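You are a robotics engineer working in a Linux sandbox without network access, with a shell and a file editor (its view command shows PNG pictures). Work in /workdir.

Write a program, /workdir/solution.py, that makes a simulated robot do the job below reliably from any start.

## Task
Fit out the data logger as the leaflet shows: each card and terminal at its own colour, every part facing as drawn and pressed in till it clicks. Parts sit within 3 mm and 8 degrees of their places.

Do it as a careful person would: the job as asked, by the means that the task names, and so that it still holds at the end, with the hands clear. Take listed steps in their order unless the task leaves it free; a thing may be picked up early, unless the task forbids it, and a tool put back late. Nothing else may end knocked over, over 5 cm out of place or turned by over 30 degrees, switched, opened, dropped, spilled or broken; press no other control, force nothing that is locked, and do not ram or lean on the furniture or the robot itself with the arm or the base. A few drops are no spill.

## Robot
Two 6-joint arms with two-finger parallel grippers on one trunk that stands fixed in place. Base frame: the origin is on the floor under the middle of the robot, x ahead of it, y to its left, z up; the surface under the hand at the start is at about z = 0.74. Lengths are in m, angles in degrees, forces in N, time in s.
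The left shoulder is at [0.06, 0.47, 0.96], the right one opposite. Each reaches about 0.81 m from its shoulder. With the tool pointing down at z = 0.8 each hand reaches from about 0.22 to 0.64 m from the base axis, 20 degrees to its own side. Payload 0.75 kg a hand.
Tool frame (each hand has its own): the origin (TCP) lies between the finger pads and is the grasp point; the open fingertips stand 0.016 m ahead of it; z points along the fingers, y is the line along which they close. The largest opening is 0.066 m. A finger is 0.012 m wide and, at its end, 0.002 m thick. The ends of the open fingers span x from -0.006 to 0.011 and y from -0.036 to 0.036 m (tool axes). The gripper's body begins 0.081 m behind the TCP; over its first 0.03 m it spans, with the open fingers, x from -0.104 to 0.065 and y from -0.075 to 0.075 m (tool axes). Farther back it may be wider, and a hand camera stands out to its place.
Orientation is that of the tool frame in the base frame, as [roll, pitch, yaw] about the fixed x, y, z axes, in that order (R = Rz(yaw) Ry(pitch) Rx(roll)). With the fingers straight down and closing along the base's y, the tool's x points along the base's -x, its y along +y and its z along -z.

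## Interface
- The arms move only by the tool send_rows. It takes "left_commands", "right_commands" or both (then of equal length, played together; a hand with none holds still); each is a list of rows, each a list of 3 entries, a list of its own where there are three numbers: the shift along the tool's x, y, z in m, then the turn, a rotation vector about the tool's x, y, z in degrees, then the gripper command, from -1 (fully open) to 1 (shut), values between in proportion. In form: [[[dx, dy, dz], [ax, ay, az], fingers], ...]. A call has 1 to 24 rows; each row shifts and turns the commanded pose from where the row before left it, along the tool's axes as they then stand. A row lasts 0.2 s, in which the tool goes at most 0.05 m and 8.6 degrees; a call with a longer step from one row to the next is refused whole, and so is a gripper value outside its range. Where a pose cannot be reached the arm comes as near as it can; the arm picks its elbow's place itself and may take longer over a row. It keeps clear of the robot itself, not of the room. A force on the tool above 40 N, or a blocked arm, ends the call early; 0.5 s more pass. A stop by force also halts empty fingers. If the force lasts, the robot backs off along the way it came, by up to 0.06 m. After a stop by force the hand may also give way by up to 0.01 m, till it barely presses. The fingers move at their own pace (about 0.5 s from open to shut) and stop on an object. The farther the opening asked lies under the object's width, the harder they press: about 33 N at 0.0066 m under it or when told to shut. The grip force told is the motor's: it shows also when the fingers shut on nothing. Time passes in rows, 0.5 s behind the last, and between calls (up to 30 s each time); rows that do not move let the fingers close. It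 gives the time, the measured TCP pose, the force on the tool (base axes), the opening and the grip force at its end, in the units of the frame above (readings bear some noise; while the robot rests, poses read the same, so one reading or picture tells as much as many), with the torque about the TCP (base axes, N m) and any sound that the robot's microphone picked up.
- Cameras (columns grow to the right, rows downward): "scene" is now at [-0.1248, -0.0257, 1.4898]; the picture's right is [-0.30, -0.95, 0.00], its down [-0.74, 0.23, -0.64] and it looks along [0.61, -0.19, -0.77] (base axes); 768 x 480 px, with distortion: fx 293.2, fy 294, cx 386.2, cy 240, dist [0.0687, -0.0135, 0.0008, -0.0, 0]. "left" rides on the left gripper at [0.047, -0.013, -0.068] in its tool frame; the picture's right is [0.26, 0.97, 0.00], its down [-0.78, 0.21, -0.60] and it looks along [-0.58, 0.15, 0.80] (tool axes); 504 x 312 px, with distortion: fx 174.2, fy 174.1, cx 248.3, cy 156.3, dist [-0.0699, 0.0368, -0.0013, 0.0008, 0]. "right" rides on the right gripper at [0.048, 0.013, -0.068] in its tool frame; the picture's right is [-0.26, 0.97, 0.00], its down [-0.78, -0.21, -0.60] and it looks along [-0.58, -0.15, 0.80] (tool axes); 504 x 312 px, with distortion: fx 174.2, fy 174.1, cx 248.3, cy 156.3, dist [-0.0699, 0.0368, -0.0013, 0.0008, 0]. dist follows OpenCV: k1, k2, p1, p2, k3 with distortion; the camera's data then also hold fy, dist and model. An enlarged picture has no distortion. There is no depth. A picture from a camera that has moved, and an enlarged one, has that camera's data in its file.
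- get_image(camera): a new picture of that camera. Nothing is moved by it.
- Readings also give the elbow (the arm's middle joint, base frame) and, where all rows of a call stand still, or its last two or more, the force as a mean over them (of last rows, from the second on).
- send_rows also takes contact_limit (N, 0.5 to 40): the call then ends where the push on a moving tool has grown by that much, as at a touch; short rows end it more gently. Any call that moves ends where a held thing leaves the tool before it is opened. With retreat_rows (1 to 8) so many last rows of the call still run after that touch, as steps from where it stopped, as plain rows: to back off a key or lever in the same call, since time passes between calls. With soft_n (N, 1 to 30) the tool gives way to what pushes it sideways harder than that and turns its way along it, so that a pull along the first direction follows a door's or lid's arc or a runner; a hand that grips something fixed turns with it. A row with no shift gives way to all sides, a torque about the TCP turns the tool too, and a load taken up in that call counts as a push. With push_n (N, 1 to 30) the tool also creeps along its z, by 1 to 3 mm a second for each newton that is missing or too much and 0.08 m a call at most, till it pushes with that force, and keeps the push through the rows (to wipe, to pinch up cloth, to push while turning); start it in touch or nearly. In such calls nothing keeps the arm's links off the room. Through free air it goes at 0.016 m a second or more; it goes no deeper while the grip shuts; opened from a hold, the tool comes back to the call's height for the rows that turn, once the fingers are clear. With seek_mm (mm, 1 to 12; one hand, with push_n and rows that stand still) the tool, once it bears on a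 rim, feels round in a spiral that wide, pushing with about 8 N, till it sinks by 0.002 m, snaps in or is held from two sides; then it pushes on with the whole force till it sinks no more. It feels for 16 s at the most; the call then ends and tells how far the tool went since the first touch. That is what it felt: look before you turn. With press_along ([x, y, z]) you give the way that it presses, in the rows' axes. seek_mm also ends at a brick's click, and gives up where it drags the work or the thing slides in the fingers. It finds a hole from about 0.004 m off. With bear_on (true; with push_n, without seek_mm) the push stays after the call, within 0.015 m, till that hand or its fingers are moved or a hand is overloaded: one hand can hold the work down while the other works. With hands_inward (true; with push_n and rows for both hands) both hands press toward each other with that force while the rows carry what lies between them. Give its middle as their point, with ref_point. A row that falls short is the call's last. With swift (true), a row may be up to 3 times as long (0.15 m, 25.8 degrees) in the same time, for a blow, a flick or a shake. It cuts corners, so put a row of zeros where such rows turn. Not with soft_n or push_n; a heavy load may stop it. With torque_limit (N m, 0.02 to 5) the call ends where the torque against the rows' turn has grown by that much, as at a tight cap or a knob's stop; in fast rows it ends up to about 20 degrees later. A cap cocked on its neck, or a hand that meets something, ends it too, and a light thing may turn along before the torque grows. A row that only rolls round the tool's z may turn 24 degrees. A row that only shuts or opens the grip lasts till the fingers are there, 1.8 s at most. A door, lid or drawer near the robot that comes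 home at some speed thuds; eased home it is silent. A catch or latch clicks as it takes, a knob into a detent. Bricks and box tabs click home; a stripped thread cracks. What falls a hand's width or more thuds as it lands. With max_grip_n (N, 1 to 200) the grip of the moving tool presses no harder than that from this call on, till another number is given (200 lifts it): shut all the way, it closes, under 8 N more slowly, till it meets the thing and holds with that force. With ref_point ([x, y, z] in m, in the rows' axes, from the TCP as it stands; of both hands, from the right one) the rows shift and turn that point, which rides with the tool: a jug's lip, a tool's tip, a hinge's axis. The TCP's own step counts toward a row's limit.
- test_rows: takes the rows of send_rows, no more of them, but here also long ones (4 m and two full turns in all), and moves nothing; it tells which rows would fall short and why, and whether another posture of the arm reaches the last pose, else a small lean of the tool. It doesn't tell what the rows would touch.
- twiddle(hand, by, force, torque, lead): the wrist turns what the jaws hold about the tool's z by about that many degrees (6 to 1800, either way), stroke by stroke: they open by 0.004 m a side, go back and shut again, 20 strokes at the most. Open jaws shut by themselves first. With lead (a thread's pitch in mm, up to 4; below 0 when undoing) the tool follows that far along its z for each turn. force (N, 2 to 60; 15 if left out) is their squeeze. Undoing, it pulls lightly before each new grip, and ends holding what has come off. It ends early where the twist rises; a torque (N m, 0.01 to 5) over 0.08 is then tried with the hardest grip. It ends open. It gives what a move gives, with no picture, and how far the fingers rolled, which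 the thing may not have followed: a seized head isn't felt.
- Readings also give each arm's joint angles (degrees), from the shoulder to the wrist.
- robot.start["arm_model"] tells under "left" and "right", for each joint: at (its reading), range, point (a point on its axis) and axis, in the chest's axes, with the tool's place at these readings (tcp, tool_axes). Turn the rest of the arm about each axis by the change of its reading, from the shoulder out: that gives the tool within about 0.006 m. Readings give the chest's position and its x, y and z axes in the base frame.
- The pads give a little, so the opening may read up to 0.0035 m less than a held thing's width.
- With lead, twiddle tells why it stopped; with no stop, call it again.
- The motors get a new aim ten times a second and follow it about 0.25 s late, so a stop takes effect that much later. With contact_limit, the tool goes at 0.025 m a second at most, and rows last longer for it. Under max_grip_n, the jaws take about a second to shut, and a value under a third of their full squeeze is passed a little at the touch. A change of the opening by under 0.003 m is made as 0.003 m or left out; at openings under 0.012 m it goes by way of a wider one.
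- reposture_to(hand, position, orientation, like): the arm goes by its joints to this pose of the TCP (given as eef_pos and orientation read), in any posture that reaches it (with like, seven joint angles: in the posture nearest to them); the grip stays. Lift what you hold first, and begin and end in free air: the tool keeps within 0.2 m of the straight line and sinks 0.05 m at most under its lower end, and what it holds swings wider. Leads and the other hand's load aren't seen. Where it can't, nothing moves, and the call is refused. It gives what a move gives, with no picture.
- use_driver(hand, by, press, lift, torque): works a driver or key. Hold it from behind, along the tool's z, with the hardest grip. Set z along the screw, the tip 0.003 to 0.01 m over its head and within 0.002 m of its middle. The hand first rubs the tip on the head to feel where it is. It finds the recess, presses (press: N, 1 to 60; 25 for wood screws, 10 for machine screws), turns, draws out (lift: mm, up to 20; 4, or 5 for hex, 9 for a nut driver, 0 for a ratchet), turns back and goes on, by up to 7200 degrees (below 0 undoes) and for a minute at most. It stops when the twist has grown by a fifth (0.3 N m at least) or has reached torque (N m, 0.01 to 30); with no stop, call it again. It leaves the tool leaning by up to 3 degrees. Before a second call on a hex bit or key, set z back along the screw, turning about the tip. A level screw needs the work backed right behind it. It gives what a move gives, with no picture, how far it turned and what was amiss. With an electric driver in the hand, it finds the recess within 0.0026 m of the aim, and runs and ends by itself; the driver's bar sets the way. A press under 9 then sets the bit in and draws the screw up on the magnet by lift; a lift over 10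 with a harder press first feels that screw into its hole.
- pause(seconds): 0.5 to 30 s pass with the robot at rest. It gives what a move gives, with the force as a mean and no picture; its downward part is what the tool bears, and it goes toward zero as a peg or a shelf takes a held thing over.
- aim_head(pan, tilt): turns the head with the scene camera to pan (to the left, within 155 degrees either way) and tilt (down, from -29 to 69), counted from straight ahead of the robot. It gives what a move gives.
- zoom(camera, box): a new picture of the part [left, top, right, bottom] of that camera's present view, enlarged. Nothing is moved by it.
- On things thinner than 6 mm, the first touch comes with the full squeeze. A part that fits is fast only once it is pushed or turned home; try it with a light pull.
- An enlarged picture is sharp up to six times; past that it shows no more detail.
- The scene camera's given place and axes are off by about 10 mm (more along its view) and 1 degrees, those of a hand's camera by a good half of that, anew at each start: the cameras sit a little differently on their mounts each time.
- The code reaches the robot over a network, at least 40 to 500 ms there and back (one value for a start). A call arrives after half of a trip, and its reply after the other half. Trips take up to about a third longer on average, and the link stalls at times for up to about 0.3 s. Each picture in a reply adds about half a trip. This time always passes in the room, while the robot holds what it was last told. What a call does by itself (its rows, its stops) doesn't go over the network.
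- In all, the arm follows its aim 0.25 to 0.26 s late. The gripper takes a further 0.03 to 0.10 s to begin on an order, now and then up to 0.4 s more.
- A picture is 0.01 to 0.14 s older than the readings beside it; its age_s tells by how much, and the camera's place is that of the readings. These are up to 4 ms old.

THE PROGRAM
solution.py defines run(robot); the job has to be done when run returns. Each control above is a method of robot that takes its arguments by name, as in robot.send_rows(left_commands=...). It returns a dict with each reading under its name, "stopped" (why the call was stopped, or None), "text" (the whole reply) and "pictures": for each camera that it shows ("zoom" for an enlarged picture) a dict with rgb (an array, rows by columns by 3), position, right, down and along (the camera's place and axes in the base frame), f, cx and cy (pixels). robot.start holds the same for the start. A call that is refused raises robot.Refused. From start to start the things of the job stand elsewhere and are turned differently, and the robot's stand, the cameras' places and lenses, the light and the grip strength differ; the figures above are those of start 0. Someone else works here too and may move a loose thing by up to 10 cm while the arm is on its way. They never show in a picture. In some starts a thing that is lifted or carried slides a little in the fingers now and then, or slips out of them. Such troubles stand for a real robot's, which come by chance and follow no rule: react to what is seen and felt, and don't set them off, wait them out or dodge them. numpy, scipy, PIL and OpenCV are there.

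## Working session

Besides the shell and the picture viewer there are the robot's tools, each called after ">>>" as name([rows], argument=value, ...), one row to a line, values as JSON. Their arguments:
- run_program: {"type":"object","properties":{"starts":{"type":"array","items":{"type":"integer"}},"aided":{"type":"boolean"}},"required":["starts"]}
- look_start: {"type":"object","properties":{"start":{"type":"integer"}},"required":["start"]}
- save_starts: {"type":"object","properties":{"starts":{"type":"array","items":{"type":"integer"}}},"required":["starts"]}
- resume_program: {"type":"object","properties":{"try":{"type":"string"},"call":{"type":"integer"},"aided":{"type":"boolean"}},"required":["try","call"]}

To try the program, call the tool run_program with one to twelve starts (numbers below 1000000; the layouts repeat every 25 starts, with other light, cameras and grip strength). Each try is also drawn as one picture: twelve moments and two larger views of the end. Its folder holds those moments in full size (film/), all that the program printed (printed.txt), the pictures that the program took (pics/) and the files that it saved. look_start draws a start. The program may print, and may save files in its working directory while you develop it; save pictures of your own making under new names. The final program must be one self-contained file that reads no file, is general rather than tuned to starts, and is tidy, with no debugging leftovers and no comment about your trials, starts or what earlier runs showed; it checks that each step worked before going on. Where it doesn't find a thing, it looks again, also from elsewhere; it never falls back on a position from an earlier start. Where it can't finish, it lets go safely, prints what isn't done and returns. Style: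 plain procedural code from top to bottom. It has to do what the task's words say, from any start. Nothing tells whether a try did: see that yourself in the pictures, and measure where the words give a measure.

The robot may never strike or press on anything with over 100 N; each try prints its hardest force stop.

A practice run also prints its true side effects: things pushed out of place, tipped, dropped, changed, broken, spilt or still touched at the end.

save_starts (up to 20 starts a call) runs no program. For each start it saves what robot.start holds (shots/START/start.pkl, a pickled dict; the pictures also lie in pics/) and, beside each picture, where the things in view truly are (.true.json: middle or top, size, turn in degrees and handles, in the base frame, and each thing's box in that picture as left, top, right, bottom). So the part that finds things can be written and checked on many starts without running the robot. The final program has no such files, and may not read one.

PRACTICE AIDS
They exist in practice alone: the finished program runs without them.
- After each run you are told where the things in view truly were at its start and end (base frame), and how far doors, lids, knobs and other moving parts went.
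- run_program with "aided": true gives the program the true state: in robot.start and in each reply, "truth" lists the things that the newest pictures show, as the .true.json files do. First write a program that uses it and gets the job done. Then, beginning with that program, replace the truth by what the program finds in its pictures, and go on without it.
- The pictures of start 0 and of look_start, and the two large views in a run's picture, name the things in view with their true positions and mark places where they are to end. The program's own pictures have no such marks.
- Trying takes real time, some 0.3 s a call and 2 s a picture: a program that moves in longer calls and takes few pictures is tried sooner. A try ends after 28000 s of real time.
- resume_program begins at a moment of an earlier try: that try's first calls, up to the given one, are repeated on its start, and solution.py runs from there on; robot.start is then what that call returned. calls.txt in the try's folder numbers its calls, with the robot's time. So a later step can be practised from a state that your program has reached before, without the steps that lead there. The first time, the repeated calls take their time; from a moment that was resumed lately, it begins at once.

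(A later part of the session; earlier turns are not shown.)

```bash
cd /workdir/src; cat f_plan.py
```

```text
# ---------------------------------------------------------------- planning

CELL = 2.0
CORNER = np.array([0.0, -900.0])
SLICES = np.array([16, 12, 8, 4, 0, -5, -10, -16, -23, -30, -37, -45, -52])
FINGER = np.array([(np.interp(z, [-52, -43, -35, 16], x), np.interp(z, [-52, -35, 16], y), z) for z in SLICES
                   for x in ([-28, -25, -20, -2.3], [2.6] * 4, [32, 28, 20, 7.5]) for y in ([6, 5, 0], [25, 24, 1.8])])
SKEWS = list(product((0, -15, 15, -28, 28, -42, 42), (0, -10, 10, -20, 20, -32, 32)))
BODY = np.array([(x, y, z) for x, z in ((-24, -111), (-24, -96), (-24, -81), (-8, -81), (8, -81), (24, -81), (24, -96),
                                        (24, -111)) for y in range(-75, 76, 15)]
                + [(x, y, z) for x in (-40, -56, -72, -88, -104) for y in (-24, -8, 8, 24) for z in (max(x - 50, -100), -135)]
                + [(x, y, z) for x, z in ((42, -74), (54, -66), (65, -84), (45, -110)) for y in (-20, 0, 20)], float)


def clutter():
    """The robot's own front, and where other things may stand: beside the jig and behind it, save where a part lies."""
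    chassis = WORLD['chassis']
    x, y, _ = apply(inv(chassis), np.concatenate([s['corners'] for s in loose_shapes()] + [chassis[None, :3, 3]])).T
    right, leaflet = y[np.abs(x) < 115].min(initial=-360) - 25, min(y[x > 165].max(initial=-900) + 10, -100)
    zones = [box(-110, 100, -900, right, 0, 140), box(-110, 400, 480, 900, 0, 150), box(195, 400, leaflet, 900, 0, 280)]
    return moved(zones, chassis) + [box(0, 205, -900, 900, 0, 858)]


def height_map(but, extra):
    """How high the known things and the extra shapes stand at each place."""
    shapes = moved(standing_shapes(but), WORLD['chassis']) + loose_shapes(but) + extra
    heights = np.full((900, 480), TABLE, np.float32)
    for s in sorted(shapes, key=lambda s: s['corners'][:, 2].max()):
        outline = cv2.convexHull(((s['corners'][:, :2] - CORNER) / CELL * 16).astype(np.int32))
        cv2.fillConvexPoly(heights, outline, float(s['corners'][:, 2].max()), shift=4)
    return heights


def height_maps(but=None):
    """How high things stand round each place: for the fingers, for the gripper's body and for the arm."""
    heights = height_map(but, clutter())
    return [cv2.dilate(heights, cv2.getStructuringElement(cv2.MORPH_ELLIPSE, (n, n))) for n in (3, 9, 35)]


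def above(heights, P):
    cells = ((P[..., :2] - CORNER) / CELL + 0.5).astype(int)
    return P[..., 2] - heights[cells[..., 1].clip(0, 899), cells[..., 0].clip(0, 479)]


def room(maps, hand, q, opening):
    """How far the fingers, and how far the rest of the arm, are above what lies under them, for many postures."""
    tools = tool_at(hand, q)
    P = apply(tools, np.r_[FINGER, FINGER * [1, -1, 1]])
    P += np.repeat([0.5, -0.5], len(FINGER))[:, None] * (tools[:, :3, 1] * np.reshape(opening, (-1, 1)))[:, None]
    links = np.concatenate([apply(frames(hand, q)[3], [(0, 0, 0), (0, 0, -70), (0, 0, -140)]),
                            apply(tools, [(0, 0, -150)])], 1)
    body = np.minimum(above(maps[1], apply(tools, BODY)).min(1), above(maps[2], links).min(1) - 35)
    return above(maps[0], P).min(1), body


def strain(maps, hand, tools, openings):
    """How awkward each tool pose is for the arm, coming straight down to it; inf where it won't do."""
    cost = np.full(len(tools), np.inf)
    index = np.flatnonzero(tools[:, 2, 2] < -0.3)
    q, high = joints_for(hand, tools[index]), joints_for(hand, shift(z=25) @ tools[index])
    good = (np.minimum(q, high) > LOW + [6, 6, 18, 8, 13, 8]) & (np.maximum(q, high) < HIGH - [8, 3, 8, 8, 8, 8])
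    good = (good & (np.abs(q - high) < 60)).all(1)
    index, q = index[good], q[good]
    if len(index):
        openings = np.broadcast_to(openings, len(tools))[index]
        fingers, body = room(maps, hand, q, openings)
        fingers = np.minimum(fingers, room(maps, hand, q, np.maximum(openings - 10, 0))[0])
        lean = np.degrees(np.arccos(-tools[index, 2, 2].clip(-1, 1)))
        excess = np.array([lean / 50, (lean - 52) / 7, (q[:, 1] - 60) / 6, (62 - q[:, 2]) / 20, (46 - q[:, 2]) / 6,
                           (30 - q[:, 4]) / 20, (15 - body) / 12, (4 - fingers) / 5])
        cost[index] = np.where((fingers > 0.4) & (body > 3), (excess.clip(0) ** 2).sum(0), np.inf)
    return cost


def skewed(tools, skew):
    """The tool poses turned about their fingertips: by one angle round the plumb line and by another out of level."""
    turns = Rotation.from_rotvec([0, 0, skew[0]] + skew[1] * np.cross(tools[..., :3, 1], [0, 0, 1]), degrees=True)
    tips = apply(tools, TIP)
    return pose(turns.as_matrix(), tips - turns.apply(tips) + [0, 0, abs(skew[1]) / 12]) @ tools


def spare_for(skew):
    """By how much the fingers open wider than the part."""
    return 12 + abs(skew[0]) / 2 + abs(skew[1]) / 6


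def grip_costs(part, maps, T, spare, skew=(0, 0)):
    """For each hand and each grip, the cost of holding the part at T with the fingers opening by spare.

    The hand's camera sees too little of the part if it looks straight down or nearly level."""
    level = np.flatnonzero(np.abs(part['grips'][:, :3, 1] @ T[2, :3]) < 0.4)
    costs = np.full((2, len(part['grips'])), np.inf)
    for k, hand in enumerate(SIDE):
        if len(level):
            tools = skewed(T @ part['grips'][level], skew)
            sight = np.degrees(np.arccos(tools[:, 2, :3] @ unit(ARMS[hand]['mount'][:3, 3] - TIP)))
            costs[k, level] = strain(maps, hand, tools, np.minimum(part['widths'][level] + spare, 66))
            costs[k, level] += np.maximum((22 - sight) / 10, (sight - 60) / 14).clip(0) ** 2
    unsure = abs(skew[0]) / 6 + abs(skew[1]) / 6 + (part['widths'] * skew[1] / 290) ** 4
    return (costs + part['costs'] / 2 + unsure).ravel()


def occupant(place, part):
    """The part, be it this one or another, that stands where this one would be at the place; or None."""
    return next((other for other in PARTS if other['T'] is not None
                 and norm(middle_of(other) - middle_of(part, place)) < 21), None)


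def resting_places(part, maps):
    """Poses in which the part may be set down on the way, and what each adds to the cost."""
    places, is_card = [], part['name'] in SLOTS
    if is_card:
        places = [(T, 0) for T in WORLD['chassis'] @ CARD_PLACES if occupant(T, part) is None]
    for x, y in ((320, 0), (330, 60), (330, -60), (340, -150), (340, -250), (340, 150)):
        for rest in part['rests'][:1 if part is RETAINER else 3]:
            for T in shift(x, y, TABLE) @ spin(2, np.arange(0, 360, 30)) @ rest:
                P = apply(T, part['corners'])
                if (P[:, 2] - above(maps[2], P) < TABLE + 1).all():
                    places.append((T, 8 * is_card))
    return places


def spare_place(hand, origin):
    """Where the held part, which was taken from origin, is best set down if it won't go where it was meant to."""
    arm, maps = ARMS[hand], height_maps()
    places, extras = map(np.array, zip((origin, 10), *resting_places(arm['held'], maps)))
    return places[(strain(maps, hand, places @ inv(arm['hold']), arm['width'] + 10) + extras / 2).argmin()]


def plan(part, shunned, early=False):
    """The first move of the best way home for the part: hand, grip, its skew and where to. Early, it stops on the way.

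    A skewed grip reaches farther, since the closing fingers turn the part, but it is too unsure to go home with."""
    maps = height_maps(part)
    places = list(WORLD['chassis'] @ np.array(part['homes']))
    homes = len(places)
    skews = SKEWS[:1] if part['lodged'] else SKEWS
    start = np.array([grip_costs(part, maps, part['T'], spare_for(skew), skew) for skew in skews])
    for hand, grip in shunned:
        alike = np.abs(part['grips'] - part['grips'][grip])[:, :3, :3].max((1, 2)) < 0.3
        start[:, list(SIDE).index(hand) * len(alike) + np.flatnonzero(alike)] += 2
    onward = 1.5 * np.array([grip_costs(part, maps, T, 6) for T in places])
    if (occupant(places[0], part) or part) is not part:
        return None
    if early or (start[0] + onward).min() > 7:
        stops = resting_places(part, maps)
        places += [T for T, _ in stops]
        costs = np.array([grip_costs(part, maps, T, 12) + extra / 2 for T, extra in stops]).reshape(-1, start.shape[1])
        left = np.full(len(costs), np.inf)
        for _ in range(3):
            left = 5 + (costs + np.r_[onward, costs + left[:, None]].min(0)).min(1)
        onward = np.r_[onward, costs + left[:, None]]
    total = onward + np.r_[[start[0] + (np.inf if early else 0)] * homes, np.tile(start.min(0), (len(places) - homes, 1))]
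    place, choice = np.unravel_index(total.argmin(), total.shape)
    skew = skews[start[:, choice].argmin() if place >= homes else 0]
    print('  plan', part['name'], total.min().round(1), start[:, choice].min().round(1), skew, 'home' if place < homes else places[place][:3, 3].round())  #D
    if np.isinf(total.min()):
        return None
    side, grip = divmod(choice, len(part['grips']))
    print('   ', list(SIDE)[side], 'tips', apply(part['grips'][grip], TIP).round(), 'closing', part['grips'][grip][:3, 1].round(), 'along', (part['T'] @ part['grips'][grip])[:3, 2].round(2), (places[place] @ part['grips'][grip])[:3, 2].round(2), 'x up', (part['T'] @ part['grips'][grip])[2, 0].round(2))  #D
    return list(SIDE)[side], grip, skew, places[place]


def fingertips_at(maps, points, least_lean):
    """The cost, the hand and the tool's pose that best bring a corner of the shut fingertips to each of the points;
    and that corner, which the pose has at the origin."""
    tools = np.concatenate([leaning(np.arange(0, 360, 15), lean, flip)
                            for lean in range(least_lean, 61, 10) for flip in (0, 180)])
    tips = np.where(tools[:, 2, :1] < 0, [7.5, 0, 16], [-2.3, 0, 16])
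    tools[:, :3, 3] = -np.einsum('nij,nj->ni', tools[:, :3, :3], tips)
    costs = np.array([np.mean([strain(maps, hand, shift(*point) @ tools, 0) for point in points], 0) for hand in SIDE])
    side, k = np.unravel_index(costs.argmin(), costs.shape)
    return costs.min(), list(SIDE)[side], tools[k], tips[k]


def on_edge(bar):
    return abs(bar['T'][2, 2]) < 0.6


def drags(bar):
    """Where a fingertip can bear on the bar, the way it may go from there, and the poses that the bar passes through.

    Lying flat, the bar is towed by one of its holes and trails behind. On its narrow side, it is toppled."""
    T, middle, found = bar['T'], middle_of(bar), []
    for end in (-1, 1):
        heading = np.degrees(np.arctan2(end * T[1, 1], end * T[0, 1]))
        if on_edge(bar):
            for way in 20 * spin(2, [heading - 90, heading + 90])[:, :3, 0]:
                fallen = shift(*middle + 0.6 * way) @ spin(2, heading - 90) @ shift(z=-1)
                found.append((middle + 45 * end * T[:3, 1] + [0, 0, 7], way, fallen[None]))
            continue
        hole = middle + 66 * end * T[:3, 1] + 5 * np.sign(T[2, 2]) * T[:3, 2]
        for angle, length in product(range(-90, 91, 10), (50, 80, 110, 140)):
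            way, gone = spin(2, heading + angle)[:3, 0], np.linspace(0, length, 7)
            lag = 2 * np.degrees(np.arctan(np.tan(np.radians(angle) / 2) * np.exp(-gone / 100)))
            passed = pose(spin(2, heading + angle - lag - 90)[:, :3, :3], hole + np.outer(gone, way))
            found.append((hole, length * way, passed @ shift(0, -66, -10)))
    return found


def plan_drag(bar):
    """Where the bar lies out of the grips' reach, the drag that helps most: its point, its way, the bar's pose after
    it, and the hand with its tool's pose and fingertip. Else None."""
    maps = height_maps(bar)
    ground = cv2.erode(maps[0], np.ones((5, 5)))
    sole = np.c_[np.tile([-7, 7], 15), np.repeat(np.linspace(-73, 73, 15), 2), np.zeros(30)]
    best = min(grip_costs(bar, maps, bar['T'], spare_for(skew), skew).min() for skew in SKEWS[:5]), None
    print('  drag? cost', round(best[0], 1))  #D
    for point, way, passed in drags(bar) if best[0] > 7 else []:
        gaps = above(ground, apply(passed, sole)).min(1)
        if gaps.min() > min(gaps[0], 0) - 3.5 and gaps[-1] > -4:
            T = shift(z=-gaps[-1]) @ passed[-1]
            cost = min(20, *[grip_costs(bar, maps, T, spare_for(skew), skew).min() for skew in SKEWS[:5]])
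            effort, *finger = fingertips_at(maps, point + [0, 0, 2] + [0 * way, way], 45 if on_edge(bar) else 30)
            effort += on_edge(bar) * max(way @ finger[1][:3, 2], 0)  # a finger that leans over the bar holds it up
            best = min(best, (cost + effort / 2 + norm(way) / 200, (point, way, T, *finger)), key=first_of)
    if best[1]: print('  drag', round(best[0], 1), best[1][0].round(), best[1][1].round(), best[1][4][:3, 2].round(2))  #D
    return best[1]


def shortfall(maps, hand, route):
    """By how much the arm and what it holds come too near to things at worst, on a route of joint angles.

    Passing close beside a tall thing counts for a little."""
    arm = ARMS[hand]
    q = np.concatenate([route[:1]] + [between(hand, a, b, 8) for a, b in zip(route, route[1:])])
    tools, points = tool_at(hand, q), TIP[None]
    if arm['held']:
        points = apply(arm['hold'], np.linspace(arm['held']['middle'], arm['held']['corners'][::3], 4).reshape(-1, 3))
    near, far = (above(heights, apply(tools, points)).min(1) for heights in maps[1:])
    clear = np.array([np.min([*room(maps, hand, q, arm['width'])] + [near] * bool(arm['held']), 0), far])
    way = np.r_[0, np.cumsum(norm(np.diff(tools[:, :3, 3], axis=0), axis=1))]
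    wanted = np.minimum([[35], [10]], np.minimum(clear[:, :1] + way / 3, clear[:, -1:] + (way[-1] - way) / 3) - 4)
    return (wanted - clear).max(1).clip(0) @ [1, 0.1]


def route_to(hand, goal, least):
    """Joint angles that lead to the goal by way of two lifted postures; None if there is no room for any."""
    start, maps, routes = ARMS[hand]['q'], height_maps(ARMS[hand]['held']), []
    lifts = [(lift, bend * lift) for lift in (0, 5, 11, 20, 32) if lift >= least for bend in (0, 0.7)[:1 + (lift > 5)]]
    for pair in sorted(product(lifts, lifts), key=lambda pair: np.sum(np.multiply(pair, [1, 0.2]))):
        route = np.array([start, start, goal, goal])
        share = np.clip((route[1:3, 1] + 32) / (np.array(pair)[:, 0] + 1e-6), 0, 1)
        route[1:3, 1:3] += share[:, None] * pair * [-1, 1]
        routes.append((shortfall(maps, hand, route), route))
        if routes[-1][0] < 1:
            break
    short, route = min(routes, key=first_of)
    print('  travel', hand, goal.round(), 'lift', (route[1:3, 1:3] - route[[0, 3], 1:3]).round().ravel(), 'short', round(short, 1))  #D
    if short < 25:
        return [q for a, b in zip(route, route[1:])
                for q in np.linspace(a, b, int(np.ceil((np.abs(b - a) / [45, 45, 45, 90, 90, 120]).max())) + 1)[1:]]


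def travel(robot, hand, T):
    """Takes the tool to T over whatever stands in the way, by a higher route if one fails. Tells if it is there."""
    goal = joints_for(hand, T)
    if ((goal > LOW) & (goal < HIGH + 4)).all():
        for least in (0, 11, 20):
            anchor(robot, hand)
            route = route_to(hand, goal, least)
            if route is None:
                break
            if all(jump(robot, hand, q) for q in route):
                return True
    return False


def park(robot, hand):
    """Takes the arm out of the other's way and out of the scene camera's view."""
    for _ in range(3):
        if travel(robot, hand, shift(310, 480 * SIDE[hand], 1030) @ leaning(0, 0)):
            return
        glide(robot, hand, 50)


def vantage(robot, point, facings, distance=1.0):
    """Takes a hand's camera to where it sees the point, from along one of the facings if it can. Gives the hand."""
    tools = np.concatenate([leaning(np.arange(0, 360, 15), lean, flip) for lean in (0, 20, 40) for flip in (0, 180)])
    tools = shift(*point) @ tools @ shift(46 * distance, 0, -70 * distance)
    maps, options = height_maps(), []
    for hand, arm in ARMS.items():
        sight = unit((tools @ arm['mount'])[:, :3, 3] - point)
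        costs = strain(maps, hand, shift(z=-20) @ tools, 66) + np.abs(joints_for(hand, tools)[:, 5]) / 150
        costs += 20 * np.maximum(0.6 - (sight @ np.transpose(facings)).max(1), 0)
        options.append((costs.min(), hand, tools[costs.argmin()]))
    cost, hand, T = min(options, key=lambda option: option[0])
    set_fingers(robot, hand, 66)
    return hand if np.isfinite(cost) and travel(robot, hand, T) else None
```

```bash
cd /workdir/src; cat g_job.py
```

```text
# ---------------------------------------------------------------- the job

def wake(robot):
    """Clears the view, gauges the cameras and the arms, and finds everything. Tells whether that worked."""
    note_reply(robot.start)
    LENSES.update(robot.start['pictures'])
    for hand, arm in ARMS.items():
        arm['mount'] = inv(arm['read']) @ camera_pose(robot.start['pictures'][hand])
    for hand in SIDE:
        find_mount(robot, hand)
    if not find_chassis(robot):
        return False
    views = wide_views(robot)
    for part in sorted(PARTS, key=lambda part: -norm(TINTS[part['name']])):
        find(robot, part, views)
    for hand, s in SIDE.items():
        for y in (100, 160, 40):
            travel(robot, hand, shift(500, y * s, 940) @ leaning(-20 * s, 45, 180))
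            if take_bearings(robot, hand, apply(WORLD['chassis'], (0, 50 * s, 20))):
                break
        else:
            return False
        park(robot, hand)
    return True


def search(robot, part, closely):
    """Looks for the part with the scene camera; if that fails or is not trusted, also from the hands."""
    track_chassis(robot)
    if find(robot, part) and not closely:
        return True
    seen = part['T']
    spots = [(60, -100, 0), (60, 100, 0), (-60, 0, 0), (-60, -260, 0), (-60, 260, 0), (-220, -120, 0), (-220, 120, 0)]
    for point in ([] if seen is None else [middle_of(part)]) + list(apply(WORLD['chassis'], spots)):
        hand = vantage(robot, point, [(0, 0, 1)], 3.0)
        if hand is not None:
            take_bearings(robot, hand, point, part)
            found = find(robot, part, [hand_view(robot, hand, point, 1.7)])
            park(robot, hand)
            if found:
                return True
    part['T'] = seen
    return seen is not None


def inspect(robot, part):
    """Looks at the part from other sides till it is plain which way it faces. Tells whether it is still there."""
    for _ in range(4):
        if part['margin'] > 6:
            break
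        best, rival = part['T'], part['rival']
        same_top = best[:3, 2] @ rival[:3, 2] > 0.7
        hand = vantage(robot, middle_of(part), [-T[:3, 0] if same_top else T[:3, 2] for T in (best, rival)])
        if hand is None:
            break
        seen = see_loose(robot, hand, part)
        park(robot, hand)
        if seen is None:
            return False
    return True


def holding(hand):
    arm = ARMS[hand]
    return arm['held'] is not None and arm['width'] > arm['held_width'] - 3


def clearest_opening(hand, part, tool, opening):
    """The opening with which the fingers hide least of the part from their camera; the given one if that will do."""
    eye, points = apply(tool, ARMS[hand]['mount'][:3, 3]), apply(part['T'], part['corners'])
    widths = np.array([opening, 66, 0])
    hiding = np.array([hidden(points, eye, moved(finger_shapes(width), tool)).mean() for width in widths])
    cramped = room(height_maps(), hand, joints_for(hand, np.array([tool] * 3)), widths)[0] < 8
    print('  hidden', hiding, cramped)  #D
    return widths[(hiding + [0, 0.25, 0.25] + cramped * [0, 1, 1]).argmin()]


def pick(robot, hand, part, grip, skew):
    """Takes the part and lifts it clear. Tells whether that worked."""
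    arm, G, width = ARMS[hand], part['grips'][grip], part['widths'][grip]
    planned, opening = part['T'], width + spare_for(skew) + 1
    over = shift(z=40) @ skewed(planned @ G, skew)
    set_fingers(robot, hand, clearest_opening(hand, part, over, opening))
    if not travel(robot, hand, over):
        return False
    T = see_loose(robot, hand, part)
    if T is None or apart(T, planned) > 12:
        return False
    tool = skewed(T @ G, skew)
    if joints_for(hand, shift(z=16) @ tool)[2] < 29:
        return False
    set_fingers(robot, hand, opening)
    sink(robot, hand, shift(z=16) @ tool, [TIP], 9)
    left = sink(robot, hand, tool, [TIP], 4)
    if abs(skew[1]) > 10:
        set_fingers(robot, hand, width + (opening - width) / 2)
        left = sink(robot, hand, shift(z=-2.5) @ tool, [TIP], 2) - 2.5
    print('  at grip', (apply(tool_now(hand), TIP) - apply(tool, TIP)).round(1), turn_of(tool_now(hand) @ inv(tool)).round(1))  #D
    if left > 4 or not -4 < set_fingers(robot, hand, 0) - width < 2 + norm(skew) / 5:
        print('  width', arm['width'])  #D
        set_fingers(robot, hand, opening)
        glide(robot, hand, 40)
        return False
    print('  gripped', round(arm['width'], 1), 'of', width)  #D
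    miss = inv(tool_now(hand)) @ tool
    hold = shift(*apply(miss, TIP) * [1, 0, 1]) @ spin(1, turn_of(miss)[1]) @ shift(*-TIP) @ inv(G)
    arm.update(held=part, held_width=min(arm['width'], width), hold=hold)
    if part['lodged'] and not slide(robot, hand, part['depth'] + 3, 12, PADS, 0.7):
        seat = seat_of(part, planned)
        WORLD['clicks'] += is_home(part, seat) and planned[2, 3] < seat[2, 3] + 2.5  # it is fast, though nothing was heard
        return False
    glide(robot, hand, 15 if part['lodged'] else 30)
    part.update(T=None, lodged=False)
    if holding(hand):
        see_held(robot, hand)
    return holding(hand)


def aim_for(hand, place, height=0.0):
    """The tool's pose that puts the held part that high over the place; and the part's foot, in the tool's frame."""
    hold, corners = ARMS[hand]['hold'], ARMS[hand]['held']['corners']
    heights = apply(place, corners)[:, 2]
    return shift(z=height) @ place @ inv(hold), apply(hold, corners[heights < heights.min() + 6])


def check_hold(robot, hand, place):
    """Looks at the held part and its place. Gives how far aside of it the part's foot is, and its corners' heights."""
    take_bearings(robot, hand, place[:3, 3], ARMS[hand]['held'])
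    see_held(robot, hand)
    T, foot = aim_for(hand, place)
    print('  misfit', np.round(gap_to(hand, T, foot), 1), turn_of(tool_now(hand) @ ARMS[hand]['hold'] @ inv(place)).round(1))  #D
    return gap_to(hand, T, foot)[0], (apply(tool_now(hand), foot) - apply(T, foot))[:, 2]


def set_down(robot, hand, place):
    """Stands the held part on the table. Tells whether it bears on it."""
    check_hold(robot, hand, place)
    sink(robot, hand, *aim_for(hand, place, 12), 8)
    left = sink(robot, hand, *aim_for(hand, place, -14), 2.5)
    print('  down', np.round(gap_to(hand, *aim_for(hand, place)), 1), ARMS[hand]['force'])  #D
    relax(robot, hand)
    return left < 26


def slant_to(part, T, point):
    """How far aside a push from the point must go for each mm down, to aim at the part's catch and set it upright."""
    way = apply(T, part['catch']) - point
    tilt = T[:2, 2] * np.sign(T[2, 2])
    return np.clip(way[:2] / -way[2] - 6 * tilt, -0.6, 0.6) * (part['name'] in SLOTS)


def withdraw(robot, hand, place, rim):
    """Draws the held part up out of the place, whose rim is that high. Tells whether it came free."""
    relax(robot, hand)
    way = rim + 3 - gap_to(hand, *aim_for(hand, place))[1]
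    if way > 1 and not slide(robot, hand, way, 12, PADS, 0.7):
        return False
    glide(robot, hand, 10)
    return True


def insert(robot, hand, place, home):
    """Leads the held part into the place, and presses it in if that is its home. Tells whether it stands in it.

    After landing on the rim it aims a little aside, first along the camera's sight, where that judges worst. A card
    is aimed a little to its handle's side, since a push on its far corner would swing it in the fingers. The
    retainer's far end is wiggled over its pin."""
    arm, part = ARMS[hand], ARMS[hand]['held']
    rim, inner = (part['depth'], 0.6 * part['depth']) if home else (19, 3)
    clicks, presses, swings, wiggle = WORLD['clicks'], 0, 0, 1.5 * (part is RETAINER)
    sight = unit(tool_now(hand)[:3, :3] @ (TIP - arm['mount'][:3, 3]) * [1, 1, 0])
    asides = np.r_[[np.zeros(3)], apply(spin(2, [0, 180, 90, 270]), 1.2 * sight)]
    if part['name'] in SLOTS:
        asides = asides / 2 - 0.7 * place[:3, 0]
    for _ in range(16):
        blocked = bearing(hand)
        if blocked or gap_to(hand, *aim_for(hand, place))[1] < rim:
            relax(robot, hand)  # a click would not be heard while pictures are taken
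        if not holding(hand) or WORLD['clicks'] > clicks:
            break
        off, heights = check_hold(robot, hand, place)
        clear, outside = 0 if blocked else heights.min() - rim, heights > inner + rim / 4
        if clear > 0 and joints_for(hand, aim_for(hand, place, rim)[0])[2] < 29:
            break
        if clear > 13 or clear > 5 and off > 4:
            sink(robot, hand, *aim_for(hand, place, rim + 9), 7)
        elif clear > 2:
            sink(robot, hand, *aim_for(hand, shift(*asides[0]) @ place, rim + 2), 2.5)
            feel(robot, hand, *aim_for(hand, shift(*asides[0]) @ place, inner), wiggle)
        elif off > 3.5 + rim / 12 or (outside.all() if wiggle else outside.any()):
            asides, swings = np.roll(asides, -1, 0), 0
            if not withdraw(robot, hand, place, rim):
                return True
        elif outside.any() and swings < 2:
            swings += 1
            for _ in range(3):
                steer(robot, hand, *aim_for(hand, place, heights.min()), wiggle + swings / 2)
                trace('swing', hand, *aim_for(hand, place))  #D
        else:
            high = sink(robot, hand, *aim_for(hand, place @ spin(1, 0.5 * (part['name'] in SLOTS))), 2.5)
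            print('  sunk to', np.round(gap_to(hand, *aim_for(hand, place)), 1), arm['force'])  #D
            pads = apply(tool_now(hand), PADS)
            if not home or WORLD['clicks'] > clicks:
                relax(robot, hand)
                return True
            slide(robot, hand, -high - 8, 22 + 4 * presses, PADS, 0.4, slant_to(part, place, pads))
            presses += 1 if norm((apply(place, part['catch']) - pads)[:2]) < 38 else 3
            if WORLD['clicks'] > clicks or presses > 2 or not slide(robot, hand, 9, 12, PADS, 0.7):
                return True
    if WORLD['clicks'] == clicks and holding(hand):
        withdraw(robot, hand, place, rim)
    return WORLD['clicks'] > clicks


def put(robot, hand, place):
    """Takes the held part to the place, to stay there. Tells whether it rests there."""
    part = ARMS[hand]['held']
    seat = seat_of(part, place)
    if not holding(hand) or not travel(robot, hand, aim_for(hand, place, 28 + part['depth'] * (seat is not None))[0]):
        return False
    if seat is None:
        return set_down(robot, hand, place)
    return insert(robot, hand, seat, is_home(part, seat))


def lower(robot, hand):
    """Lowers the held part till it bears on whatever is under it."""
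    sink(robot, hand, shift(z=-190) @ tool_now(hand), [TIP], 4)
    relax(robot, hand)


def let_go(robot, hand):
    """Opens the fingers a little and takes them up and off the part."""
    arm, part = ARMS[hand], ARMS[hand]['held']
    part.update(T=None, votes=[])
    if holding(hand):
        T = tool_now(hand) @ arm['hold']
        part.update(T=T, lodged=seat_of(part, T) is not None, votes=[(T, min(part['margin'], 8))])
    arm['held'] = None
    set_fingers(robot, hand, arm['width'] + 10)
    glide(robot, hand, 35)


def move(robot, part, shunned, early=False):
    """Takes the part one move nearer to its home. Tells whether there is a way."""
    step = plan(part, shunned, early)
    if step is None:
        return False
    hand, grip, skew, place = step
    origin = part['T']
    if not pick(robot, hand, part, grip, skew):
        shunned.append((hand, grip))
    elif not put(robot, hand, place) and holding(hand):
        shunned.append((hand, grip))
        if not put(robot, hand, spare_place(hand, origin)):
            lower(robot, hand)
    if ARMS[hand]['held']:
        let_go(robot, hand)
    park(robot, hand)
    return True


def drag(robot, bar):
    """Drags the bar with a fingertip, if no grip reaches it where it lies. Tells whether it set about that."""
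    step, planned = plan_drag(bar), bar['T']
    if step is None:
        return False
    point, way, after, hand, T, tip = step
    set_fingers(robot, hand, 50)
    seen = see_loose(robot, hand, bar) if travel(robot, hand, shift(*point + [0, 0, 30]) @ T) else None
    if seen is not None:
        T = shift(*apply(seen @ inv(planned), point)) @ T
        set_fingers(robot, hand, 0)
        sink(robot, hand, shift(z=4) @ T, [tip], 6)
        sink(robot, hand, shift(z=-12) @ T, [tip], 2.5)
        tow(robot, hand, way)
        glide(robot, hand, 30)
        bar['T'] = after
    park(robot, hand)
    return True


def press_home(robot, part):
    """Presses on a part that stands in its home with the tips of the shut fingers."""
    clicks = WORLD['clicks']
    for point in apply(WORLD['chassis'] @ part['homes'][0], part['presses']):
        cost, hand, T, tip = fingertips_at(height_maps(), [point + [0, 0, 12]], 0)
        T = shift(*point) @ T
        set_fingers(robot, hand, 0)
        if np.isfinite(cost) and travel(robot, hand, shift(z=part['depth'] + 20) @ T):
            take_bearings(robot, hand, point, part)
            sink(robot, hand, shift(z=10) @ T, [tip], 6)
            high = sink(robot, hand, shift(z=-3) @ T, [tip], 2.5)
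            print('  touched', hand, (apply(tool_now(hand), tip) - point).round(1), T[:3, 2].round(2))  #D
            if WORLD['clicks'] == clicks:
                slide(robot, hand, -high - 4, 30, tip, 0.25, slant_to(part, part['T'], point))
            glide(robot, hand, 30)
        park(robot, hand)
        if WORLD['clicks'] > clicks:
            return


def is_home(part, seat):
    return seat is not None and norm(WORLD['chassis'] @ np.array(part['homes']) - seat, axis=(1, 2)).min() < 1


def at_home(part):
    """Whether the part stands in its home, fully or part way."""
    seat = None if part['T'] is None else seat_of(part, part['T'])
    return is_home(part, seat) and (part is not RETAINER or apart(seat, part['T']) < 2)


def fit_part(robot, part):
    """Takes the part home, by as many moves as that needs, and notes whether it has clicked in."""
    clicks, shunned, presses, misses = WORLD['clicks'], [], 0, 0
    for _ in range(10):
        checkpoint()  #D
        if not search(robot, part, misses > 1):
            return
        before = middle_of(part)
        if at_home(part) and presses < 2:
            presses += 1
            press_home(robot, part)
        elif part is RETAINER and not part['lodged'] and drag(robot, part):
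            presses = 0
        elif inspect(robot, part):
            presses = 0
            if not move(robot, part, shunned):
                if misses > 1:
                    return
                misses += 1
        if part['T'] is not None and is_home(part, seat_of(part, part['T'])) and WORLD['clicks'] > clicks:
            part.update(T=seat_of(part, part['T']), done=True)
            return
        misses = misses + 1 if part['T'] is not None and norm(middle_of(part) - before) < 3 and not presses else 0


def behind_chassis(part):
    """Whether the part lies where the fitted cards would bar the way to it."""
    x, y, _ = (0, 0, 0) if part['T'] is None else apply(inv(WORLD['chassis']), middle_of(part))
    return x > 68 and abs(y) < 140 and not part['lodged']


def fit_all(robot):
    """Goes through the leaflet's steps in their order, and stops at one that it cannot finish."""
    ready = wake(robot)
    for part in PARTS * 3:
        if ready and behind_chassis(part) and search(robot, part, False) and behind_chassis(part):
            move(robot, part, [], early=True)
    for step in (PARTS[:4], PARTS[4:5], PARTS[5:6], PARTS[6:]):
        for part in step * 2:
            if ready and not part['done']:
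                print('==', part['name'])  #D
                fit_part(robot, part)
        ready = all(part['done'] for part in step)


def run(robot):
    try:
        fit_all(robot)
    except robot.Refused as refusal:
        print('The robot refused a call:', refusal)
        for hand, arm in ARMS.items():
            arm['adrift'] = True
            if arm['held']:
                lower(robot, hand)
                let_go(robot, hand)
            glide(robot, hand, 60)
    for hand in SIDE:
        set_fingers(robot, hand, 66)
    left = [part['name'] for part in PARTS if not part['done']]
    print('Not done: ' + ', '.join(left) if left else 'All parts have clicked into their places.')
```

```bash
cd /workdir/src; cat d_arms.py
```

```text
# ---------------------------------------------------------------- the arms

SIDE = {'left': 1, 'right': -1}
LOW = np.array([-175, -104, 12, -175, 0, -175])
HIGH = np.array([175, 70, 178, 175, 126, 175])
SAG = np.array([0, -1.1, -0.45, 0, 0, 0])  # how far the command must lead each joint against its weight
STICTION = np.array([0.04, 0.6, 0.2, 0.0, 0.05, 0.0])  # and how much farther to set it going
STIFFNESS = np.array([5.5, 5.1, 4.8, 1.1, 2.3, 0.7])  # N m a degree
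ARMS = {hand: dict(grip=-1.0, slack=np.zeros(6), adrift=True, held=None, error=np.zeros(9),
                   doubt=np.diag(np.square([1.5, 1.5, 2, 2.5, 2.5, 2.5, 10, 10, 5]))) for hand in SIDE}


def frames(hand, q):
    """The frames of the six joints and of the tool, for one set of joint angles or many."""
    q, s = np.asarray(q, float), SIDE[hand]
    waist = shift(60, 470 * s, 960) @ spin(2, -s * q[..., 0])
    shoulder = waist @ spin(1, q[..., 1])
    elbow = shoulder @ shift(60, 0, 300) @ spin(1, q[..., 2])
    forearm = elbow @ shift(z=300) @ spin(2, -s * q[..., 3])
    wrist = forearm @ spin(1, q[..., 4])
    roll = wrist @ spin(2, -s * q[..., 5])
    return waist, shoulder, elbow, forearm, wrist, roll, roll @ shift(z=199.7)


def jacobian(hand, point=(0, 0, 0)):
    """The shift of a point of the tool, and the tool's turn, for each degree of each joint."""
    F, s = frames(hand, ARMS[hand]['q'] + ARMS[hand]['error'][:6]), SIDE[hand]
    axes = np.array([-s * F[k][:3, 2] if k in (0, 3, 5) else F[k][:3, 1] for k in range(6)])
    levers = np.array([apply(F[6], point) - F[k][:3, 3] for k in range(6)])
    return np.r_[np.radians(np.cross(axes, levers)).T, axes.T]


def solve_joints(hand, T):
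    """The joint angles that put an ideal arm's tool at T; where that is too far, the arm is stretched."""
    s = SIDE[hand]
    d = T[..., :3, 3] - 199.7 * T[..., :3, 2] - [60, 470 * s, 960]
    upper, offset = np.hypot(60, 300), np.arctan2(60, 300)
    cosine = ((d ** 2).sum(-1) - upper ** 2 - 300 ** 2) / (600 * upper)
    bend = np.arccos(cosine.clip(-1, 1))
    lift = np.arctan2(np.hypot(d[..., 0], d[..., 1]), d[..., 2])
    lift = lift - np.arctan2(300 * np.sin(bend), upper + 300 * np.cos(bend))
    heading = np.arctan2(d[..., 1], d[..., 0])
    R = spin(1, -np.degrees(lift + bend)) @ spin(2, -np.degrees(heading)) @ T
    return np.degrees(np.stack([-s * heading, lift - offset, bend + offset, -s * np.arctan2(R[..., 1, 2], R[..., 0, 2]),
                                np.arccos(R[..., 2, 2].clip(-1, 1)), -s * np.arctan2(R[..., 2, 1], -R[..., 2, 0])], -1))


def tool_at(hand, q):
    """Where the tool truly is when the joints read q, by what the hand's camera has shown of the arm's errors."""
    error = ARMS[hand]['error']
    return shift(*error[6:]) @ frames(hand, q + error[:6])[6]


def joints_for(hand, T):
    """What the joints read when the tool truly is at T."""
    error = ARMS[hand]['error']
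    q = solve_joints(hand, shift(*-error[6:]) @ T) - error[:6]
    return (q + 180) % 360 - 180


def tool_now(hand):
    return tool_at(hand, ARMS[hand]['q'])


def tool_doubt(hand):
    """How the tool's true pose hangs on the arm's errors, and how uncertain it therefore is."""
    J = np.c_[jacobian(hand), np.eye(6)[:, :3]]
    return J, J @ ARMS[hand]['doubt'] @ J.T + doubt([0.3, 0.3, 0.3, 0.1, 0.1, 0.1])


def leaning(heading, lean, flip=0):
    """The tool pointing down and leaning toward the heading; with a flip of 180 its camera is on the upper side."""
    return spin(2, heading) @ spin(1, 180 - np.asarray(lean, float)) @ spin(2, flip)


def note_reply(reply):
    """Takes in the readings. The farther an arm has gone, the less its known errors hold."""
    drift = np.diag(np.square([0.02, 0.03, 0.04, 0.07, 0.06, 0.07, 0.1, 0.1, 0.1]))
    for hand, arm in ARMS.items():
        turn = Rotation.from_euler('xyz', reply[hand + '_orientation'], degrees=True).as_matrix()
        T = pose(turn, np.array(reply[hand + '_eef_pos']) * 1000)
        q = solve_joints(hand, T)
        way = min(np.abs(q - arm.get('q', q)).max(), 40.0)
        arm.update(read=T, q=q, width=reply[hand + '_gripper_width'] * 1000, force=np.array(reply[hand + '_force']))
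        if np.trace(tool_doubt(hand)[1][:3, :3]) < 36:
            arm['doubt'] = arm['doubt'] + drift * way
    WORLD['clicks'] += 'snap' in str(reply.get('heard'))
    if reply.get('heard'): print('  heard', reply['heard'])  #D
    return reply


def slack_for(hand, q, step, slack=0.0):
    """How far the command must lead the joints at q for that step. The shoulder sticks the more the more it lifts."""
    F = frames(hand, q)
    lifting = max(norm((F[4] - F[0])[:2, 3]) - 270, 0) / 385
    return np.clip(slack + 8 * step, -STICTION - [0, lifting, 0, 0, 0, 0], STICTION)


def jump(robot, hand, q):
    """Goes by the joints to q, which also makes the commanded pose known; or by rows. Tells whether it got there.

    A stretched arm is raised slowly, since the shoulder's friction would read as a large force."""
    arm = ARMS[hand]
    slack = slack_for(hand, q, q - arm['q'])
    if max(q[2], arm['q'][2]) < 54 and q[1] < arm['q'][1] - 3 and not arm['adrift']:
        if not send(robot, hand, [q + SAG + slack], 10):
            return False
    T = frames(hand, np.maximum(q + SAG + slack, LOW + 4))[6]
    angles = Rotation.from_matrix(T[:3, :3]).as_euler('xyz', degrees=True)
    try:
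        reply = note_reply(robot.reposture_to(hand=hand, position=(T[:3, 3] / 1000).tolist(),
                                              orientation=angles.tolist(), like=np.insert(q, 2, 0).tolist()))
    except robot.Refused:
        print('  refused', hand, arm['q'].round(), q.round(), sys.exc_info()[1])  #D
        arm['slack'] = slack
        return not arm['adrift'] and send(robot, hand, [q + SAG + slack], 25)
    arm.update(aim=T, slack=slack, adrift=bool(reply['stopped']) or np.abs(q - arm['q'])[:3].max() > 4)
    if arm['adrift']: print('  jump stop', hand, q.round(), (q - arm['q']).round(1), arm['force'], reply['stopped'])  #D
    return not arm['adrift']


def anchor(robot, hand):
    """After a stop, which leaves the commanded pose unknown, commands the arm to stay where it is."""
    arm = ARMS[hand]
    if arm['adrift'] and not jump(robot, hand, arm['q']):
        arm.update(aim=arm['read'], adrift=False)


def between(hand, a, b, pace):
    """Joint angles from a to b, a left out, so close that the tool goes less than pace and 7.5 degrees at a time."""
    T = frames(hand, np.linspace(a, b, 21))[6]
    D = inv(T[:-1]) @ T[1:]
    count = 20 * max(norm(D[:, :3, 3], axis=1).max() / pace, norm(turn_of(D), axis=1).max() / 7.5)
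    return np.linspace(a, b, int(count) + 2)[1:]


def send(robot, hand, commands, pace=6.0, hold=1):
    """Commands the joints through these angles, by rows in whole tenths of a mm. Tells whether the arm kept up."""
    arm, rows = ARMS[hand], []
    for q in commands:
        for T in frames(hand, between(hand, solve_joints(hand, arm['aim']), np.maximum(q, LOW + 4), pace))[6]:
            step = inv(arm['aim']) @ T
            step[:3, 3] = step[:3, 3].round(1)
            rows.append([(step[:3, 3] / 1000).tolist(), turn_of(step).tolist(), arm['grip']])
            arm['aim'] = arm['aim'] @ step
    rows += [[[0, 0, 0], [0, 0, 0], arm['grip']]] * hold
    for k in range(0, len(rows), 24):
        reply = note_reply(robot.send_rows(**{hand + '_commands': rows[k:k + 24]}))
        if reply['stopped']:
            break
    JOINTS.append((hand, sys._getframe(1).f_code.co_name, sys._getframe(2).f_code.co_name, CALLS[0], len(rows), solve_joints(hand, arm['aim']), arm['q'], arm['force'], arm['held'] is not None, reply[hand + '_torque'], reply[hand + '_joint angles'], reply['t'], rows))  #D
    arm['adrift'] = bool(reply['stopped']) or np.abs(solve_joints(hand, arm['aim']) - arm['q'])[:3].max() > 6
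    if arm['adrift']: print('  stop', hand, arm['force'], (solve_joints(hand, arm['aim']) - arm['q']).round(1), reply['stopped'])  #D
    return not arm['adrift']


def glide(robot, hand, height):
    """Takes the tool straight up through free air, as far as the arm can follow."""
    anchor(robot, hand)
    arm, commands = ARMS[hand], []
    last = arm['q']
    for z in np.arange(5, height + 1, 5):
        q = joints_for(hand, shift(z=z) @ tool_now(hand))
        if np.abs(q - last).max() > 30 or (q < LOW + 6).any() or (q > HIGH + 10).any():
            break
        arm['slack'] = slack_for(hand, q, q - last, arm['slack'])
        commands.append(q + SAG + arm['slack'])
        last = q
    start = tool_now(hand)  #D
    send(robot, hand, commands, 8)
    print('  glid', height, (apply(tool_now(hand), TIP) - apply(start, TIP)).round(1), turn_of(tool_now(hand) @ inv(start)).round(1), arm['q'][2].round())  #D


def steer(robot, hand, T, points, wiggle=0.0):
    """One small step that takes the points, which ride with the tool, toward their places at T.

    Shoulder and elbow stick when they turn back, so the other joints stand in for them where they can. On the way the
    tool rolls to and fro by wiggle."""
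    anchor(robot, hand)
    arm, now, middle = ARMS[hand], tool_now(hand), np.mean(points, 0)
    x = np.r_[apply(T, middle) - apply(now, middle), turn_of(T @ inv(now))] * [0.6, 0.6, 1, 0.6, 0.6, 0.6]
    fineness = 1 / np.array([0.3, 0.3, 0.6] + [18 / max(norm(points - middle, axis=1).max(), 30)] * 3)
    A, b = jacobian(hand, middle) * fineness[:, None], x * fineness
    command, options = solve_joints(hand, arm['aim']), []
    arm['slack'][1] = min(arm['slack'][1], (command - arm['q'] - SAG)[1] + 0.3)
    for free in ([1, 1, 1, 1, 1, 1], [1, 0, 1, 1, 1, 1], [1, 1, 0, 1, 1, 1], [1, 0, 0, 1, 1, 1]):
        step = np.linalg.solve((A * free).T @ (A * free) + 0.2 * np.eye(6), (A * free).T @ b)
        options.append((((A @ step - b) ** 2).sum() + 5 * (step[1] < 0) + 5 * (step[2] * arm['slack'][2] < 0), step))
    step = min(options, key=first_of)[1]
    step = step / max(np.abs(step).max() / 4, 1)
    before, arm['slack'] = arm['slack'], slack_for(hand, arm['q'], step, arm['slack'])
    share = np.linspace(0, 1, 9 if wiggle else 2)[1:, None]
    rolls = np.sin(2 * np.pi * share) * [0, 0, 0, 0, 0, wiggle]
    return send(robot, hand, command + share * (step + arm['slack'] - before) + rolls)


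def gap_to(hand, T, points):
    """How far the points that ride with the tool are off their plumb lines at T at worst, and how high the lowest is."""
    gaps = apply(tool_now(hand), points) - apply(T, points)
    return norm(gaps[:, :2], axis=1).max(), gaps[:, 2].min()


def bearing(hand):
    """Whether something pushes the tool up with more than the joints' friction would feign."""
    return ARMS[hand]['force'][2] > 4.5


def sink(robot, hand, T, points, pace):
    """Lowers the points that ride with the tool to their places at T, or till it bears. Gives the height that is left."""
    behind, allowed = 0.0, 0.7
    for _ in range(50):
        off, high = gap_to(hand, T, points)
        off = max(off, norm(turn_of(T @ inv(tool_now(hand)))) - 0.6)
        if high < -1.5 or max(off, high) < allowed or behind > (1.5 if bearing(hand) else 10):
            break
        step = np.clip(high - off, 0.3, pace) * (high > -0.5)
        if not steer(robot, hand, shift(z=high - step) @ T, points):
            break
        gone = high - gap_to(hand, T, points)[1]
        trace('sink', hand, T, points)  #D
        behind = 0.0 if gone > max(step / 2, 0.5) else behind + step - gone
        allowed += 0.07 * (high < 2)
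    return gap_to(hand, T, points)[1]


def feel(robot, hand, T, points, wiggle):
    """Lowers the points to their places at T. Where they bear on a rim, it leads them round in a widening spiral."""
    touches = 0
    for _ in range(25):
        high = gap_to(hand, T, points)[1]
        touches += bearing(hand)
        if high < 0.5 or touches > 12:
            break
        aside = circle(0, 0, 0, np.clip(touches / 4 - 0.5, 0, 2))[3 * touches % 16]
        if not steer(robot, hand, shift(*aside[:2], high - (0.2 if bearing(hand) else 1.8)) @ T, points, wiggle):
            break
        trace('feel', hand, T, points)  #D


def relax(robot, hand):
    """Takes the load off the joints, so that the tool stays where it is when it lets go."""
    anchor(robot, hand)
    arm = ARMS[hand]
    arm['slack'] = np.zeros(6)
    send(robot, hand, [arm['q'] + SAG])


def slide(robot, hand, way, limit, point, shake=0.0, slant=(0, 0)):
    """Moves the tool up or down its plumb line by way, or till something clicks or withstands a force of limit.

    A command beyond an obstacle would push the soft arm aside. So where the tool is held up, each joint is wound up
    for its share of a push at the point, along that line or by slant aside of it, while a smaller force circles round
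    to shake the part free. Tells whether it went all the way."""
    anchor(robot, hand)
    arm, start, clicks, up = ARMS[hand], tool_now(hand), WORLD['clicks'], np.sign(way)
    arm['slack'] = slack_for(hand, arm['q'], joints_for(hand, shift(z=3 * up) @ start) - arm['q'])
    round_about = np.r_[circle(0, 0, 0, 1)[::2], [[1, 0, 0], [0, 0, 0]]]
    gone, moved_by, effort = 0.0, 2.0 * (up > 0), 0.0
    for _ in range(45):
        if gone > abs(way) - 1 or effort > limit or WORLD['clicks'] > clicks or norm(arm['force']) > 34:
            break
        step = np.clip(moved_by + 1, 0.5, min(3, abs(way) - gone))
        forces = effort * unit(np.r_[slant, up])[None]
        if shake and moved_by < 1 and effort < 22:
            forces = forces + min(shake * effort, 4) * round_about
        q = joints_for(hand, shift(z=up * (gone + step)) @ start) + SAG + arm['slack']
        if not send(robot, hand, q + np.degrees(forces @ jacobian(hand, point)[:3]) / 1000 / STIFFNESS):
            break
        moved_by = up * (apply(tool_now(hand), point) - apply(start, point))[2] - gone
        if VERBOSE: print('    slide', round(effort, 1), (apply(tool_now(hand), point) - apply(start, point)).round(1), turn_of(tool_now(hand) @ inv(start)).round(1), arm['force'])  #D
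        gone += moved_by
        effort = max(effort + min(3 - 1.3 * moved_by, 3.5), 0)
    print('  slid', round(up * gone, 1), 'of', round(way, 1), 'effort', round(effort, 1), arm['force'], (apply(tool_now(hand), point) - apply(start, point))[:2].round(1))  #D
    relax(robot, hand)
    return gone > abs(way) - 1


def tow(robot, hand, way):
    """Takes the tool, which bears on something, that way along the table. The soft arm has to be led well beyond."""
    arm, start = ARMS[hand], tool_now(hand)
    lead = solve_joints(hand, arm['aim']) - arm['q']
    for ahead in np.arange(20, norm(way) + 41, 10):
        kept_up = send(robot, hand, [joints_for(hand, shift(*ahead * unit(way) - [0, 0, 2]) @ start) + lead], 4)
        print('    tow', ahead, (tool_now(hand) - start)[:3, 3].round(1), arm['force'])  #D
        if not kept_up or (tool_now(hand) - start)[:3, 3] @ unit(way) > norm(way) - 5:
            break
    relax(robot, hand)


def set_fingers(robot, hand, opening):
    """Opens the fingers to that width, or shuts them with 0. Gives the width that they have come to."""
    anchor(robot, hand)
    ARMS[hand]['grip'] = float(np.clip(1 - opening / 33, -1, 1))
    send(robot, hand, [], hold=4)
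    return ARMS[hand]['width']


def finger_shapes(width):
    """The fingers, each a wedge on a thick root, so far as they hide things from their hand's camera."""
    wedge, root = ((-27, 19, 4, 28, -40), (-3.3, 8.3, -0.5, 2.6, 16.7)), ((-28, 34, 7, 26, -60), (-27, 26, 6, 26, -42))
    return [loft(*[ring(x0, x1, *sorted([s * (width / 2 + inner), s * (width / 2 + outer)]), z)
                   for x0, x1, inner, outer, z in piece]) for piece in (wedge, root) for s in (-1, 1)]


def finger_outline(width):
    """The fingers' edges as their own hand's camera sees them."""
    edge = np.array([[13.7, 15.5, -15], [7.5, 1.76, 16], [7.5, 0, 16], [-2.3, 0, 16], [-18.8, 4.5, -30]])
    return [line(((edge + [0, width / 2, 0]) * [1, s, 1])[::s], (1, 0, 0)) for s in (-1, 1)]
```

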